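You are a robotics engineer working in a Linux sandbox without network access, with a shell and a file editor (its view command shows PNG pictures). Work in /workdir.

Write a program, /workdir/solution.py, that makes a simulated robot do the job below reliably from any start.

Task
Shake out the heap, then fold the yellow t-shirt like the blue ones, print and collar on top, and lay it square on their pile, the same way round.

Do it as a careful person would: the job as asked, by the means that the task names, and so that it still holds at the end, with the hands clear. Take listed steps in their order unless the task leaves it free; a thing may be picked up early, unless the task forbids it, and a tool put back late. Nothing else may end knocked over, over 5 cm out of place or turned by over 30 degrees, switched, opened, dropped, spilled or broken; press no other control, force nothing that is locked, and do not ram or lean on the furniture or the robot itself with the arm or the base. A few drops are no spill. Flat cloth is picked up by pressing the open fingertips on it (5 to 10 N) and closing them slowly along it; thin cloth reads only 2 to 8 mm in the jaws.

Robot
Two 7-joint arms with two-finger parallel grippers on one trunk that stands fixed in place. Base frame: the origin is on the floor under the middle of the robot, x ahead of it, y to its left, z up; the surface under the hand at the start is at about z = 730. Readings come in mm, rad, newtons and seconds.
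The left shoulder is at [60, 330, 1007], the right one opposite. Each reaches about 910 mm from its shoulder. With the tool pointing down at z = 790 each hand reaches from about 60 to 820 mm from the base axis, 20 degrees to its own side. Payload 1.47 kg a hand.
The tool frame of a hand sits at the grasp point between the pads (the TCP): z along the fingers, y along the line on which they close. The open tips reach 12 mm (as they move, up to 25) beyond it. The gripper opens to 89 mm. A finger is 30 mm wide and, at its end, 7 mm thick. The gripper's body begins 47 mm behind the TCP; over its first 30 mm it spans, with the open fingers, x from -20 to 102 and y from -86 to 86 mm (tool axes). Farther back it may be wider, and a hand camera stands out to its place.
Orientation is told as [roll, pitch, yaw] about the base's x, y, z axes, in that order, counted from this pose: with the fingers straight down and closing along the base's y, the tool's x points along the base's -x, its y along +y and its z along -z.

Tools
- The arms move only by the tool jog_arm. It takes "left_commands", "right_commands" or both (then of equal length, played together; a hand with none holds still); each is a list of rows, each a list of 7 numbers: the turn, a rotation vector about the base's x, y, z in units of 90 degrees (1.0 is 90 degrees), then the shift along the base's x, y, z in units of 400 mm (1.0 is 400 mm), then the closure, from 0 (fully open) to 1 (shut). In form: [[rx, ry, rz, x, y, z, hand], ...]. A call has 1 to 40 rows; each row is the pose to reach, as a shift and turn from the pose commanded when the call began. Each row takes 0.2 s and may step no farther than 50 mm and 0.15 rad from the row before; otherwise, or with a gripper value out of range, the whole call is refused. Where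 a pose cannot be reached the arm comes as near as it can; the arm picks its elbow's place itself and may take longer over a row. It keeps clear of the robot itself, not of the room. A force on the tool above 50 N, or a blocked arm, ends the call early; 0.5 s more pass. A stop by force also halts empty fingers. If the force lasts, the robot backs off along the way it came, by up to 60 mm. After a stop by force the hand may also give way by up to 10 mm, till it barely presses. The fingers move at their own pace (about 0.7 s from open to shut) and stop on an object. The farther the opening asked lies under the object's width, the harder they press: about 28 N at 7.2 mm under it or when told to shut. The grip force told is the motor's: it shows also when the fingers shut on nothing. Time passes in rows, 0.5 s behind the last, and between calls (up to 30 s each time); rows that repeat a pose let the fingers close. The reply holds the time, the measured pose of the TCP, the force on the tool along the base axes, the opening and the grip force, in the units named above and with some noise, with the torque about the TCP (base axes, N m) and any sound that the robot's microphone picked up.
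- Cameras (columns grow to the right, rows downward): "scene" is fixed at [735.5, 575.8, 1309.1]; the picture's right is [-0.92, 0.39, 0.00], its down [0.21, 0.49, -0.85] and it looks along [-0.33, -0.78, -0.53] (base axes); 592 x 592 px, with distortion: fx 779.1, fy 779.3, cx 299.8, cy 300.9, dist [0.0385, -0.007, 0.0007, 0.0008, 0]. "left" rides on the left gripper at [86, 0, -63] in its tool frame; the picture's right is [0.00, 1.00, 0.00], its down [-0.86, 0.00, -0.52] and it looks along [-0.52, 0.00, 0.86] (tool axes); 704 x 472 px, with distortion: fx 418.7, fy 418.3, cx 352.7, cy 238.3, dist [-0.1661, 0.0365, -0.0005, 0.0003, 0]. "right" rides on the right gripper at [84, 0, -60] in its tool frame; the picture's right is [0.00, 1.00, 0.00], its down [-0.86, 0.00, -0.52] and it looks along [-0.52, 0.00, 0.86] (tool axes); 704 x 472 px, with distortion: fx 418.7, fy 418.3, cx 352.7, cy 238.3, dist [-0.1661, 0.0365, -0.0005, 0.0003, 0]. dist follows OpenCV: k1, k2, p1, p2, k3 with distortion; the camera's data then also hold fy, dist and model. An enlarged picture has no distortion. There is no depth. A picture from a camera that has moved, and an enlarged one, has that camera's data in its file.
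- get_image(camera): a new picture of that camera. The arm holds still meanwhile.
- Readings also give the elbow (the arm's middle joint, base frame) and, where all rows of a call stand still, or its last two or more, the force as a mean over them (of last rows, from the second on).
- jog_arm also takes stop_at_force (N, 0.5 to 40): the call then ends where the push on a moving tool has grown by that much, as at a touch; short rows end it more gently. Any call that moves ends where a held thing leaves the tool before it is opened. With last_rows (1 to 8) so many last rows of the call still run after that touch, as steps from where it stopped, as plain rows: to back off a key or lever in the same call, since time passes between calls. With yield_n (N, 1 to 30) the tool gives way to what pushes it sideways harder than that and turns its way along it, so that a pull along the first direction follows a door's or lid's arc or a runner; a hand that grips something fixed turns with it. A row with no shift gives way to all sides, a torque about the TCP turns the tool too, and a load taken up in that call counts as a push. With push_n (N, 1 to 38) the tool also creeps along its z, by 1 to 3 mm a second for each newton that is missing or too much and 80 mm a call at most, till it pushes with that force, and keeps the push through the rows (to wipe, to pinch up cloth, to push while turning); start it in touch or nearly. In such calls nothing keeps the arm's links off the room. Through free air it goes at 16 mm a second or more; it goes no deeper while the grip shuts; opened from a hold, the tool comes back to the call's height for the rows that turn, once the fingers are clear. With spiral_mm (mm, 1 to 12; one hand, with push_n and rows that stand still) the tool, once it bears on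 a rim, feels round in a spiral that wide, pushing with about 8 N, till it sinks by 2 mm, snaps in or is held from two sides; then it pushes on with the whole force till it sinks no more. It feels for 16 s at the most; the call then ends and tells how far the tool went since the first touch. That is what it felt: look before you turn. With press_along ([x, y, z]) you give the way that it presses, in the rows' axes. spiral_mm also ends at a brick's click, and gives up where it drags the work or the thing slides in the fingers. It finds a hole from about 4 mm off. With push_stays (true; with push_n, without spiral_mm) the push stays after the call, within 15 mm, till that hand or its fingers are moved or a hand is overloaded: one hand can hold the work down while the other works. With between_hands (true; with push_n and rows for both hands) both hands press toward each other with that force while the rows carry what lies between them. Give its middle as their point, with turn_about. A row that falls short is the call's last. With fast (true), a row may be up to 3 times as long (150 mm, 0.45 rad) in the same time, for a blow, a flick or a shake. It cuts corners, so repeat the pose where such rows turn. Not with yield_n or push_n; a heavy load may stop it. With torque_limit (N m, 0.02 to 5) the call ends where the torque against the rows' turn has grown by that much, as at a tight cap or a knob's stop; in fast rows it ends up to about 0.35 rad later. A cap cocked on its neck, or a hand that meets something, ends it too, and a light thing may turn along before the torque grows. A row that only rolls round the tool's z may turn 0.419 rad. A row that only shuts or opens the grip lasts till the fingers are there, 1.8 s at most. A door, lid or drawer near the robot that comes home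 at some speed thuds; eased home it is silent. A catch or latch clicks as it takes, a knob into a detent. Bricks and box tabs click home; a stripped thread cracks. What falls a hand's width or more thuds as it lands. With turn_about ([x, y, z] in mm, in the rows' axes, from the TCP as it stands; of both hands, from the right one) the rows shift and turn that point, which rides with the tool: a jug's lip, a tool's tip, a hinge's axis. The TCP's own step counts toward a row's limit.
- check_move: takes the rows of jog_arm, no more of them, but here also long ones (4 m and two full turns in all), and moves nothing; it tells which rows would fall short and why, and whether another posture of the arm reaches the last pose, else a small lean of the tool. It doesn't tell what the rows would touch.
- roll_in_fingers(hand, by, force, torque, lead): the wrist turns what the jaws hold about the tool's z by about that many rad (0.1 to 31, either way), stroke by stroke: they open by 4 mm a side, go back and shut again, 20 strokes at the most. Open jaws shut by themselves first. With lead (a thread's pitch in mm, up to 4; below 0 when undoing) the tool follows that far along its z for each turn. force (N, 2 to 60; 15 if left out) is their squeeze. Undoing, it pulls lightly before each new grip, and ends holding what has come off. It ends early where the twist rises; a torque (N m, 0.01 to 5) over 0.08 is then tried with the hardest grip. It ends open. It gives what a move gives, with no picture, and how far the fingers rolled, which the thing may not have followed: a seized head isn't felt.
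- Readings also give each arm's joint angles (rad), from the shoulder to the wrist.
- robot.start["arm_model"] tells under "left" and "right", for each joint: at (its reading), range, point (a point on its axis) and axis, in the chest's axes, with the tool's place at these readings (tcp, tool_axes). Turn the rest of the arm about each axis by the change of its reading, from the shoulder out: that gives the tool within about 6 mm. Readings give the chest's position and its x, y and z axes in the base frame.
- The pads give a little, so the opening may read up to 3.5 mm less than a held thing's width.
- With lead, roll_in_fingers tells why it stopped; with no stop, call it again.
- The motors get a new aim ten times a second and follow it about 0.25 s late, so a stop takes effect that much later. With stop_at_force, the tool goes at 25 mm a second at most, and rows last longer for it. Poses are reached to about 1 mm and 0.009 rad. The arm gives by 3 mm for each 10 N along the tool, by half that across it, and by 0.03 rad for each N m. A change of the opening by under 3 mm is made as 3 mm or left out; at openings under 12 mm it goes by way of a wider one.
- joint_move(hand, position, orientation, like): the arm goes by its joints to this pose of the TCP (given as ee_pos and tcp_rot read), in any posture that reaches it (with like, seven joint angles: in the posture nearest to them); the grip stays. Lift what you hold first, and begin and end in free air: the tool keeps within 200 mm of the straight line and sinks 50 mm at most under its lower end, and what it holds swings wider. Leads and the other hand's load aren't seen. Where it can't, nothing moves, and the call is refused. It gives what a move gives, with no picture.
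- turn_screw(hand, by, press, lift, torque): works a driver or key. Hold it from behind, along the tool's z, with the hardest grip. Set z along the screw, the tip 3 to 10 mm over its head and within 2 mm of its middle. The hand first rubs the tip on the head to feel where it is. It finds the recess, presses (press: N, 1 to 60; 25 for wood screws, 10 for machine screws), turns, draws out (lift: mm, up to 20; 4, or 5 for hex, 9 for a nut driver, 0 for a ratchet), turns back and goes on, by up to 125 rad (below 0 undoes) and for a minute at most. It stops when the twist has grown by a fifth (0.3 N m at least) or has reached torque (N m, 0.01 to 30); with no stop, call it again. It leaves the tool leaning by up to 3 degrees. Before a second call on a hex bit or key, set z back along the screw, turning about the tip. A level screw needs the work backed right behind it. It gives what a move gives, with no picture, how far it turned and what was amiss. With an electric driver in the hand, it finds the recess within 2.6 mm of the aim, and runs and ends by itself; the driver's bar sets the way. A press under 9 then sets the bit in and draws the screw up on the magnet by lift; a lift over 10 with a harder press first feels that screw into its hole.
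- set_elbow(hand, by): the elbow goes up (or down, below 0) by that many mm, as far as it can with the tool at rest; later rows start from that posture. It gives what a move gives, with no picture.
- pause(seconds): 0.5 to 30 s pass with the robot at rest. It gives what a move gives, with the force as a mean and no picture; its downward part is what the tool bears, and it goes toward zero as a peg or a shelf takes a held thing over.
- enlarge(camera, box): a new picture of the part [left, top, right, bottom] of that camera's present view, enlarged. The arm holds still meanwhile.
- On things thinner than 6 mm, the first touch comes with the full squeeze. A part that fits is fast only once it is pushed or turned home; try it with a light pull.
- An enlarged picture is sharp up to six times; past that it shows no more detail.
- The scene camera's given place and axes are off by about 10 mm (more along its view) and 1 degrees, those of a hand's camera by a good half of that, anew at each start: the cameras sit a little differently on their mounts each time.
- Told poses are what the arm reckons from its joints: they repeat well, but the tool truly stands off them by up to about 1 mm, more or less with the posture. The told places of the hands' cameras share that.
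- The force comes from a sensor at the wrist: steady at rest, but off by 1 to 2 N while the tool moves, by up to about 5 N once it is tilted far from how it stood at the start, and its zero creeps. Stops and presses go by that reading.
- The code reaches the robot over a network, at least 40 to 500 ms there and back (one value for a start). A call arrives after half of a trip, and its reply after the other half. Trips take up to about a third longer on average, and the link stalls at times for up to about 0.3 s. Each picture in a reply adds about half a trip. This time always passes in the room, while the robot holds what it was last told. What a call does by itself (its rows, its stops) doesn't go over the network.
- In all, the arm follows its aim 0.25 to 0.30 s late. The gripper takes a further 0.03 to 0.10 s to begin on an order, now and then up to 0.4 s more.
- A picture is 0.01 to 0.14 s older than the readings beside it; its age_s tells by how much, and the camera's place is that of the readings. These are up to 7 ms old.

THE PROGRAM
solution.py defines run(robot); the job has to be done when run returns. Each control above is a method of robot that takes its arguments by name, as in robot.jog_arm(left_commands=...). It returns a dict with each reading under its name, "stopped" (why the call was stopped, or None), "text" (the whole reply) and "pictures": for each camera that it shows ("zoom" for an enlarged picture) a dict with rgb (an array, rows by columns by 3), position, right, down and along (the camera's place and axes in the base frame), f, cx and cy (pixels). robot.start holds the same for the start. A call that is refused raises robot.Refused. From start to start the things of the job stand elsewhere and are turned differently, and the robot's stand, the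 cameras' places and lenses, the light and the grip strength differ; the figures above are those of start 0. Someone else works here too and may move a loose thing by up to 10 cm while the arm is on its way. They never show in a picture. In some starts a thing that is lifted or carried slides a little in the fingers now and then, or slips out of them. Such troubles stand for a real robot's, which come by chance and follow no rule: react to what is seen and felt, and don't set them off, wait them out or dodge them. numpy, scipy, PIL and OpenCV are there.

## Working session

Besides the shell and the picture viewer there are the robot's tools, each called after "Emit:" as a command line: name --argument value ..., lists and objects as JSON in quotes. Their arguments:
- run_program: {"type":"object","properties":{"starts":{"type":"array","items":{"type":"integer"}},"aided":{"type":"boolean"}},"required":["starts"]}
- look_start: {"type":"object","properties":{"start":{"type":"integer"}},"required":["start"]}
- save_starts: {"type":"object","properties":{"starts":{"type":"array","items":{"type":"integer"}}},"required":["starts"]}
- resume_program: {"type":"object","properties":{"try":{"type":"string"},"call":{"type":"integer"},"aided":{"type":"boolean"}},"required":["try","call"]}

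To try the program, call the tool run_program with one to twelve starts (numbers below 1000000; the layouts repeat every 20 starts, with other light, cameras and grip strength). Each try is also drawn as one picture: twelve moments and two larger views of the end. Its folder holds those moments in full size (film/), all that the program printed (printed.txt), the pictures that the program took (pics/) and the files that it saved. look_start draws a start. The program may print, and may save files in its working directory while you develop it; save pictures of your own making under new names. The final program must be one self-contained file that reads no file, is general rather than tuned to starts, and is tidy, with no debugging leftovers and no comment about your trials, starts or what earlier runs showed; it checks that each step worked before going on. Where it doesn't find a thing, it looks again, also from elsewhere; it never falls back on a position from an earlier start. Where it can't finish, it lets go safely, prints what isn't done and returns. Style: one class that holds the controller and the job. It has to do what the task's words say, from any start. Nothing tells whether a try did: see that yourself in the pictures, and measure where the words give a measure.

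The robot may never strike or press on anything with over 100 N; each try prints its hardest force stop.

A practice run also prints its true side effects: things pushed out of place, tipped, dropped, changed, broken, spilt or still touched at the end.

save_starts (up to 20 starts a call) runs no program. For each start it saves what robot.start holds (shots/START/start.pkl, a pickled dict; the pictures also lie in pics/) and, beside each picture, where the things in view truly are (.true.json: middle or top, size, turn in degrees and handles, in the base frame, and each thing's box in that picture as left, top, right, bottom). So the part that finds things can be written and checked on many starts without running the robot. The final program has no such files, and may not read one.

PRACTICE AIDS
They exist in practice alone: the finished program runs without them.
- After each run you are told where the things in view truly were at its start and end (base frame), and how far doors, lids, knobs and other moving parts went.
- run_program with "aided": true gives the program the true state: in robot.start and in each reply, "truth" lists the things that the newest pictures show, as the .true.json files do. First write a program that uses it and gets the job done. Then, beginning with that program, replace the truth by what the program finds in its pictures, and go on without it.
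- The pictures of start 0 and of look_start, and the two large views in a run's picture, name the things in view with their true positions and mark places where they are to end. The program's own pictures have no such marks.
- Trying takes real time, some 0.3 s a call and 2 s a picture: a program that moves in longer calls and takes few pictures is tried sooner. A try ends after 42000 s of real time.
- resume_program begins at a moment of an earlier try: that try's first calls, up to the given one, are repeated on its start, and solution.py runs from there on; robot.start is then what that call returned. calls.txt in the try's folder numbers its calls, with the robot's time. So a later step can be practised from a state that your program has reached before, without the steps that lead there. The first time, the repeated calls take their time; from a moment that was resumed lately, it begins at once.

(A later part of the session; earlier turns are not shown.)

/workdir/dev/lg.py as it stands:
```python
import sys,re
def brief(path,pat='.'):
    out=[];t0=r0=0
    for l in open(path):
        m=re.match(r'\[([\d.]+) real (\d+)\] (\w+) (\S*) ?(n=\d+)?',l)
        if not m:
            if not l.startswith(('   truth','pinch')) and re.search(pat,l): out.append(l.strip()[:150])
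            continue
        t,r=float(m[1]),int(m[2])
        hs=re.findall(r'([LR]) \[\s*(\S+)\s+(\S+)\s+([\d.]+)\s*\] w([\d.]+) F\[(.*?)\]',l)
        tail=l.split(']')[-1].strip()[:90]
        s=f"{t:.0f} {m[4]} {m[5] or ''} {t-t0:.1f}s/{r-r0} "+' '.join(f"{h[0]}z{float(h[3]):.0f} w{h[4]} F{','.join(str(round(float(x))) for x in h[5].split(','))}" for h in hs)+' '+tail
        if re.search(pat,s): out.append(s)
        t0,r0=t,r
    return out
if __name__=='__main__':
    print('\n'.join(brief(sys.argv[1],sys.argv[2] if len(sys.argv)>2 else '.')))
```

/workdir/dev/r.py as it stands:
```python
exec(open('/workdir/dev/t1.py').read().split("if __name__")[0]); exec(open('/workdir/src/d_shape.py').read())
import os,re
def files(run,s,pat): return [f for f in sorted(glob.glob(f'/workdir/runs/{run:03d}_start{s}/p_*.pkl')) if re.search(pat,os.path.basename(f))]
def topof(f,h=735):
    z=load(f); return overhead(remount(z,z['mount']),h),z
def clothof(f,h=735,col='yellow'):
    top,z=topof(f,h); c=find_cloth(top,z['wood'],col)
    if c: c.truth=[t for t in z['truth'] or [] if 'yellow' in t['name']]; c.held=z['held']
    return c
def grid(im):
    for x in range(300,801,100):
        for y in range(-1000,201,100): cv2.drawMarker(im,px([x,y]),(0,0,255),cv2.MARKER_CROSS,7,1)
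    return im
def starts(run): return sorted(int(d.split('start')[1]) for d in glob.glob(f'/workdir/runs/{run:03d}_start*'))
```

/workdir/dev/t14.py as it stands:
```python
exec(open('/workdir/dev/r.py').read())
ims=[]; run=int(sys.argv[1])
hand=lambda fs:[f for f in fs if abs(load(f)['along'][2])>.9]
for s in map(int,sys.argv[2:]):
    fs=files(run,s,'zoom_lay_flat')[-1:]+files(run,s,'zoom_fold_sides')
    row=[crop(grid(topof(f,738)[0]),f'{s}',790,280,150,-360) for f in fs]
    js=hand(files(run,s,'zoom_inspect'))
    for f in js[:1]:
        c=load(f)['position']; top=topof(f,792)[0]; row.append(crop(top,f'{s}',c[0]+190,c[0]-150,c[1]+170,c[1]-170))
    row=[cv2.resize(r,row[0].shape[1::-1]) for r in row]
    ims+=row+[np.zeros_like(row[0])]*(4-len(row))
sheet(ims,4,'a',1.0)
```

```bash
cd /workdir/dev; for s in 10 4 11 7 18 1 19 3 14 9 15 2; do echo == $s $(tail -1 ../runs/016_start$s/log.txt | grep -o "real [0-9]*"); grep -E "VARIANT|TROUBLE|SMOOTH|DRAW|STRIP|PILE|GRIP|PLACED|PATTED" ../runs/016_start$s/log.txt | sed 's/np.float64//g; s/\([0-9]\.[0-9]\)[0-9]*/\1/g; s/namespace//; s/array//' | cut -c1-200; done; python3 lg.py ../runs/016_start10/log.txt | tail -22 | cut -c1-250; N=7 python3 t9.py 16 10 4 11 7 18 1
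```

```text
== 10 real 4621
VARIANT 10 (0, 55, (24, 0), 4, 20, 10)
TROUBLE a move was stopped
SMOOTH (frame=([ 763.7, -158.3,  170.9]), length=(388.3), shortest=(380.1))
DRAW (frame=([ 673.3, -132.1,  172.8]), length=(408.5), shortest=(383.9)) 95.3
TROUBLE a move was stopped
== 4 real 5544
VARIANT 4 (0, 10, (30, 0), 5, 20, 10)
SMOOTH (frame=([ 731.9, -145.9,  174.7]), length=(402.3), shortest=(387.7))
STRIP {'frame': [515.3, -120.6, -8.1], 'size': [408.3, 154.3], 'fill': 1.0, 'sticking_out': 20.7}
PILE [ 524.6 -726.6   21.3] {'frame': [450.0, -343.6, 1.3], 'size': [216.4, 175.9], 'fill': 0.9, 'sticking_out': 8.3, 'emblem': [-33.3, 35.1]} 777.2
GRIP [ 500.  -118.8   -8.3] 153.9
PLACED {'frame': [457.0, -349.3, 3.7], 'size': [235.9, 197.6], 'fill': 0.9, 'sticking_out': 20.1, 'emblem': [-28.2, 54.1], 'neat': 0.0, 'square': 1.0} 710 1209
TROUBLE the shirt isn't folded neatly
== 11 real 5079
VARIANT 11 (1, 55, (30, 0), 5, 28, 10)
SMOOTH (frame=([ 801. , -155. ,  173.8]), length=(430.5), shortest=(406.1))
STRIP {'frame': [519.8, -117.3, -8.3], 'size': [421.6, 167.0], 'fill': 1.0, 'sticking_out': 13.6}
PILE [ 481.7 -775.8   -3.4] {'frame': [447.1, -344.9, 3.2], 'size': [215.4, 175.6], 'fill': 0.9, 'sticking_out': 8.1, 'emblem': [-33.4, 34.8]} 782.1
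GRIP [ 513.1 -116.1   -8.4] 165.7
PLACED {'frame': [445.5, -347.1, 4.6], 'size': [228.0, 184.5], 'fill': 0.9, 'sticking_out': 10.9, 'emblem': [-19.4, 39.1], 'neat': 1.0, 'square': 1.0} 839 1184
== 7 real 5941
VARIANT 7 (1, 55, (24, 0), 4, 20, 5)
SMOOTH (frame=([ 738. , -119.5,  177.4]), length=(402.2), shortest=(388.2))
DRAW (frame=([ 651.5, -130.6,  174.6]), length=(370.8), shortest=(357.9)) 118.6
STRIP {'frame': [548.5, -140.5, -12.2], 'size': [423.7, 172.0], 'fill': 1.0, 'sticking_out': 12.4}
PILE [ 506.9 -734.1   -8. ] {'frame': [446.6, -376.4, 5.9], 'size': [214.8, 176.1], 'fill': 0.9, 'sticking_out': 7.7, 'emblem': [-33.0, 34.7]} 779.5
GRIP [ 542.  -139.6  -12.2] 172.8
PLACED {'frame': [450.7, -378.5, 5.0], 'size': [228.5, 196.7], 'fill': 0.9, 'sticking_out': 11.6, 'emblem': [-26.3, 43.7], 'neat': 1.0, 'square': 1.0} 825 1200
== 18 real 4920
VARIANT 18 (2, 55, (24, 0), 4, 28, 10)
SMOOTH (frame=([ 784.7, -142.4,  175. ]), length=(401.4), shortest=(395.9))
DRAW (frame=([ 678.3, -149.8,  173.5]), length=(398.5), shortest=(386.1)) 91.0
STRIP {'frame': [567.2, -146.4, -4.9], 'size': [421.7, 177.1], 'fill': 1.0, 'sticking_out': 13.0}
PILE [ 488.8 -825.2   11.1] {'frame': [447.4, -372.1, 1.7], 'size': [215.5, 175.7], 'fill': 0.9, 'sticking_out': 8.0, 'emblem': [-33.5, 34.8]} 782.4
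GRIP [ 558.8 -146.3   -4.8] 176.0
PLACED {'frame': [448.2, -370.1, 1.1], 'size': [232.1, 200.6], 'fill': 0.9, 'sticking_out': 12.1, 'emblem': [-24.5, 49.6], 'neat': 1.0, 'square': 1.0} 596 1172
== 1 real 5891
VARIANT 1 (2, 55, (30, 0), 5, 20, 5)
SMOOTH (frame=([ 754.5, -121.4,  178.5]), length=(415.0), shortest=(402.9))
DRAW (frame=([ 646.6, -124. ,  176.7]), length=(363.5), shortest=(356.3)) 124.7
STRIP {'frame': [545.7, -134.1, -11.3], 'size': [422.0, 164.7], 'fill': 1.0, 'sticking_out': 19.0}
PILE [ 519.5 -746.6   23.7] {'frame': [448.5, -357.7, 1.7], 'size': [215.2, 175.4], 'fill': 0.9, 'sticking_out': 8.0, 'emblem': [-33.3, 34.9]} 778.7
GRIP [ 534.6 -132.3  -11.3] 164.3
PLACED {'frame': [451.1, -358.9, 1.5], 'size': [228.4, 184.4], 'fill': 0.9, 'sticking_out': 7.8, 'emblem': [-19.5, 29.0], 'neat': 0.0, 'square': 1.0} 186 1198
TROUBLE the shirt isn't folded neatly
== 19 real 5239
VARIANT 19 (3, 55, (36, 0), 5, 24, 10)
SMOOTH (frame=([ 767.1, -149. ,  173.9]), length=(395.2), shortest=(382.6))
DRAW (frame=([ 697.8, -162.9,  171.9]), length=(408.6), shortest=(391.7)) 70.0
SMOOTH (frame=([ 780.1, -189.8,  170.1]), length=(396.3), shortest=(375.0))
STRIP {'frame': [517.1, -131.0, -7.8], 'size': [417.1, 162.3], 'fill': 0.9, 'sticking_out': 16.1}
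PILE [ 463.  -709.6   12.5] {'frame': [446.2, -356.2, 1.7], 'size': [215.0, 175.8], 'fill': 0.9, 'sticking_out': 7.9, 'emblem': [-32.9, 34.9]} 779.9
GRIP [ 506.6 -129.    -7.9] 163.2
PLACED {'frame': [447.7, -360.0, 3.8], 'size': [224.2, 199.9], 'fill': 0.9, 'sticking_out': 10.0, 'emblem': [-26.1, 34.9], 'neat': 1.0, 'square': 1.0} 880 1191
== 3 real 4907
VARIANT 3 (3, 55, (24, 0), 4, 20, 10)
SMOOTH (frame=([ 797.5, -134.8,  176.8]), length=(411.8), shortest=(403.9))
STRIP {'frame': [546.7, -122.2, -6.6], 'size': [417.9, 167.0], 'fill': 0.9, 'sticking_out': 12.0}
PILE [ 484.6 -709.8  -17. ] {'frame': [448.0, -359.3, 9.9], 'size': [215.1, 175.6], 'fill': 0.9, 'sticking_out': 8.1, 'emblem': [-33.5, 34.7]} 781.8
GRIP [ 536.9 -121.3   -6.7] 168.0
PLACED {'frame': [446.4, -353.4, 17.3], 'size': [226.7, 195.8], 'fill': 0.9, 'sticking_out': 10.4, 'emblem': [-13.3, 35.6], 'neat': 1.0, 'square': 0.0} 906 1188
TROUBLE the shirt doesn't lie square on the pile
== 14 real 6179
VARIANT 14 (1, 55, (24, 0), 4, 20, 10)
SMOOTH (frame=([ 760.1, -175.3,  170.8]), length=(428.3), shortest=(405.6))
DRAW (frame=([ 665.3, -131.4,  175.9]), length=(380.9), shortest=(373.4)) 105.6
STRIP {'frame': [545.6, -144.0, -13.9], 'size': [418.1, 181.9], 'fill': 1.0, 'sticking_out': 12.9}
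PILE [ 503.7 -819.9   15.1] {'frame': [448.8, -388.4, 1.5], 'size': [216.8, 176.2], 'fill': 0.9, 'sticking_out': 8.5, 'emblem': [-33.8, 35.0]} 770.7
GRIP [ 534.7 -141.9  -13.9] 182.3
PLACED {'frame': [449.8, -387.2, -1.0], 'size': [232.1, 213.8], 'fill': 0.9, 'sticking_out': 13.9, 'emblem': [-39.8, 52.3], 'neat': 0.0, 'square': 1.0} 875 1213
TROUBLE the shirt isn't folded neatly
== 9 real 5366
VARIANT 9 (3, 55, (30, 0), 5, 28, 5)
STRIP {'frame': [548.3, -125.9, -9.3], 'size': [427.0, 165.8], 'fill': 1.0, 'sticking_out': 15.6}
PILE [ 496.5 -853.9    3.6] {'frame': [448.0, -344.2, 3.4], 'size': [218.2, 174.5], 'fill': 0.9, 'sticking_out': 9.0, 'emblem': [-34.0, 36.0]} 783.3
GRIP [ 537.9 -124.3   -9.3] 165.4
PLACED {'frame': [448.0, -346.2, 5.8], 'size': [230.1, 203.5], 'fill': 0.9, 'sticking_out': 11.1, 'emblem': [-26.5, 41.4], 'neat': 1.0, 'square': 1.0} 649 1148
== 15 real 5279
VARIANT 15 (1, 55, (30, 0), 5, 20, 10)
STRIP {'frame': [546.5, -137.5, -8.9], 'size': [426.0, 167.7], 'fill': 1.0, 'sticking_out': 11.2}
PILE [ 456.5 -752.8  -13.3] {'frame': [446.8, -371.8, 8.4], 'size': [215.5, 176.4], 'fill': 0.9, 'sticking_out': 8.0, 'emblem': [-33.4, 34.7]} 780.0
GRIP [ 538.8 -136.1   -8.9] 168.7
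PLACED {'frame': [451.2, -373.1, 1.8], 'size': [234.3, 199.3], 'fill': 0.9, 'sticking_out': 14.6, 'emblem': [-31.8, 38.4], 'neat': 1.0, 'square': 1.0} 834 1212
== 2 real 6729
VARIANT 2 (3, 55, (24, 0), 4, 28, 10)
SMOOTH (frame=([ 792.3, -125.3,  177. ]), length=(431.4), shortest=(398.6))
STRIP {'frame': [524.5, -100.9, -0.3], 'size': [424.8, 169.2], 'fill': 1.0, 'sticking_out': 9.5}
PILE [ 506.3 -743.2   -2.4] {'frame': [445.4, -326.9, 3.5], 'size': [215.7, 176.1], 'fill': 0.9, 'sticking_out': 8.3, 'emblem': [-33.4, 35.0]} 780.2
GRIP [ 515.3 -100.6   -0.3] 168.8
PLACED {'frame': [447.6, -327.2, 2.2], 'size': [228.8, 188.0], 'fill': 0.9, 'sticking_out': 10.5, 'emblem': [-22.3, 38.1], 'neat': 1.0, 'square': 1.0} 874 1217
DRAW namespace(frame=array([ 673.3, -132.1,  172.8]), length=np.float64(408.5736283923554), shortest=np.float64(383.9748658374809)) 95.39450929002368
146 pinch n=7 4.0s/12 Lz798 w32.1 F0,0,0 Rz799 w32.1 F0,0,0 
159 pinch n=7 12.7s/412 Lz763 w5.1 F0,-1,0 Rz762 w4.8 F0,0,0 
162 draw_back n=11 3.0s/103 Lz766 w5.1 F0,-1,0 Rz766 w4.8 F0,1,0 
164 let_go n=3 2.1s/42 Lz843 w32.1 F0,0,0 Rz845 w32.1 F0,0,0 
168 retire n=9 3.3s/9 Lz1076 w88.8 F0,0,0 Rz1354 w88.5 F0,0,0 
pic 28 zoom lay_flat call 74 open 0.87
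SIDE -1 [ 794.4 -147.1  173. ] [ 56. -72.] [410. -91.]
171 pinch n=7 3.8s/13 Lz802 w31.5 F0,0,0 Rz802 w31.5 F0,0,0 
179 pinch n=7 7.7s/257 Lz764 w4.8 F0,0,0 Rz765 w4.5 F0,0,0 
181 fold_side n=5 2.2s/64 Lz907 w4.5 F1,0,0 Rz908 w4.5 F0,0,0 
184 fold_side n=8 2.3s/71 Lz767 w4.5 F0,0,0 Rz768 w4.5 F0,-1,0 
185 let_go n=3 1.6s/30 Lz847 w27.6 F0,0,0 Rz848 w28.5 F0,0,0 
188 retire n=9 2.6s/6 Lz1074 w88.8 F0,0,0 Rz1354 w88.8 F0,0,-1 
pic 30 zoom fold_sides call 82 open 0.65
SIDE 1 [ 794.4 -147.1  173. ] [41. 78.] [412.  90.]
192 pinch n=7 4.1s/13 Lz902 w32.1 F0,-1,0 Rz894 w32.4 F1,-2,-2 left hand out of reach, approached as far as the arm can: row 5 (row 5: the arm would meet
TROUBLE a move was stopped
194 put_down n=3 2.1s/4 Lz910 w44.7 F0,0,0 Rz921 w44.4 F0,0,0 left hand out of reach, approached as far as the arm can: row 2 (row 2: the arm would meet
198 retire n=10 4.2s/11 Lz1074 w88.5 F0,0,0 Rz1125 w88.8 F0,-1,0 
202 unwind n=0 3.8s/8 Lz1074 w88.5 F0,0,0 
203 retire n=3 1.3s/3 Lz1074 w88.5 F0,0,0 Rz1124 w88.8 F0,0,-1 
```

View /workdir/v/a.png

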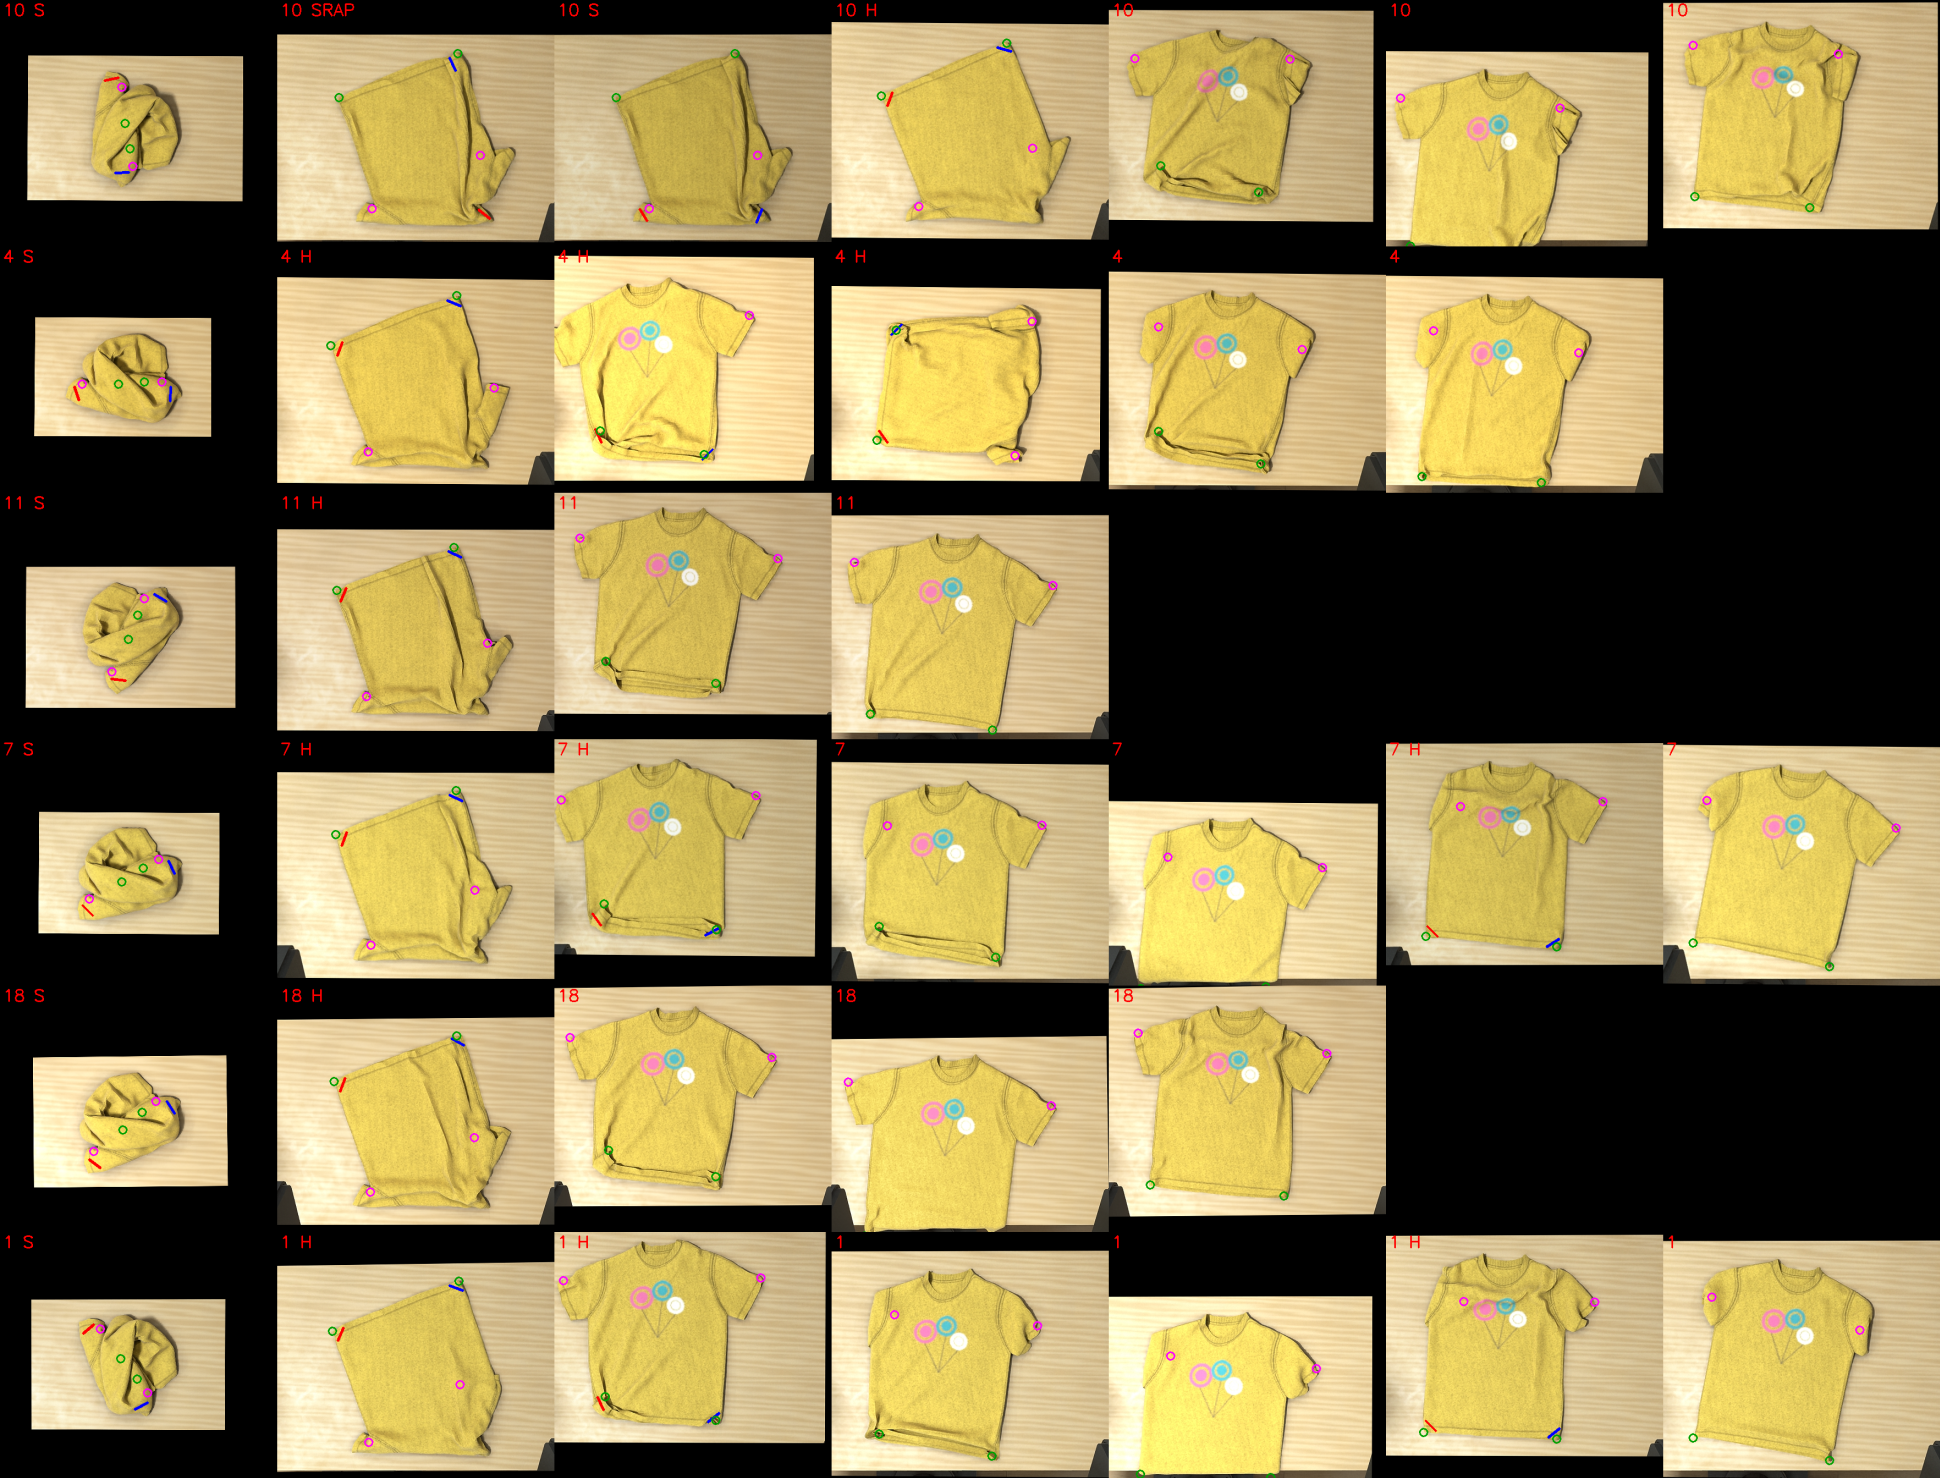

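```bash
cd /workdir/dev; N=8 python3 t9.py 16 19 3 14 9 15 2; cp ../v/a.png ../v/c.png; python3 t14.py 16 4 11 7 18; cp ../v/a.png ../v/b.png; python3 t14.py 16 1 19 3 14; grep -h "would meet\|out of reach" ../runs/016_start*/log.txt | cut -c1-600
```

```text
[70.9 real 1715] jog pinch n=9 L [ 333.4 -299.8  906.3] w41.7 F[-0.4, -1.0, 1.2] q[ 1.1  0.5  0.1  1.8 -1.3  0.4  1.7] R [ 688.4 -275.7  899.4] w42.3 F[0.2, 0.0, 1.4] q[ 2.5 -1.2 -1.9  1.  -0.7  1.6 -1.7] left hand out of reach, approached as far as the arm can: row 7 (row 7: the arm would meet the other arm; short by 31.0 mm and 0.087 rad)
[191.9 real 4595] jog pinch n=7 L [ 375.7 -163.9  901.8] w32.1 F[0.4, -0.6, -0.2] q[-1.3 -0.6  2.2  1.8  0.4  0.9  0.7] R [ 746.2 -219.2  894.2] w32.4 F[0.7, -1.7, -2.0] q[ 0.4  0.7 -0.3  1.3  0.2  1.   0.2] left hand out of reach, approached as far as the arm can: row 5 (row 5: the arm would meet the other arm; short by 25.0 mm and 0.052 rad)
[194.0 real 4599] jog put_down n=3 L [ 377.6 -162.1  909.9] w44.7 F[0.1, -0.3, -0.3] q[-1.3 -0.6  2.2  1.8  0.4  0.9  0.7] R [ 746.9 -218.6  920.7] w44.4 F[0.4, -0.3, -0.4] q[ 0.4  0.7 -0.3  1.3  0.2  1.   0.2] left hand out of reach, approached as far as the arm can: row 2 (row 2: the arm would meet the other arm; short by 19.0 mm and 0.0 rad)
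```

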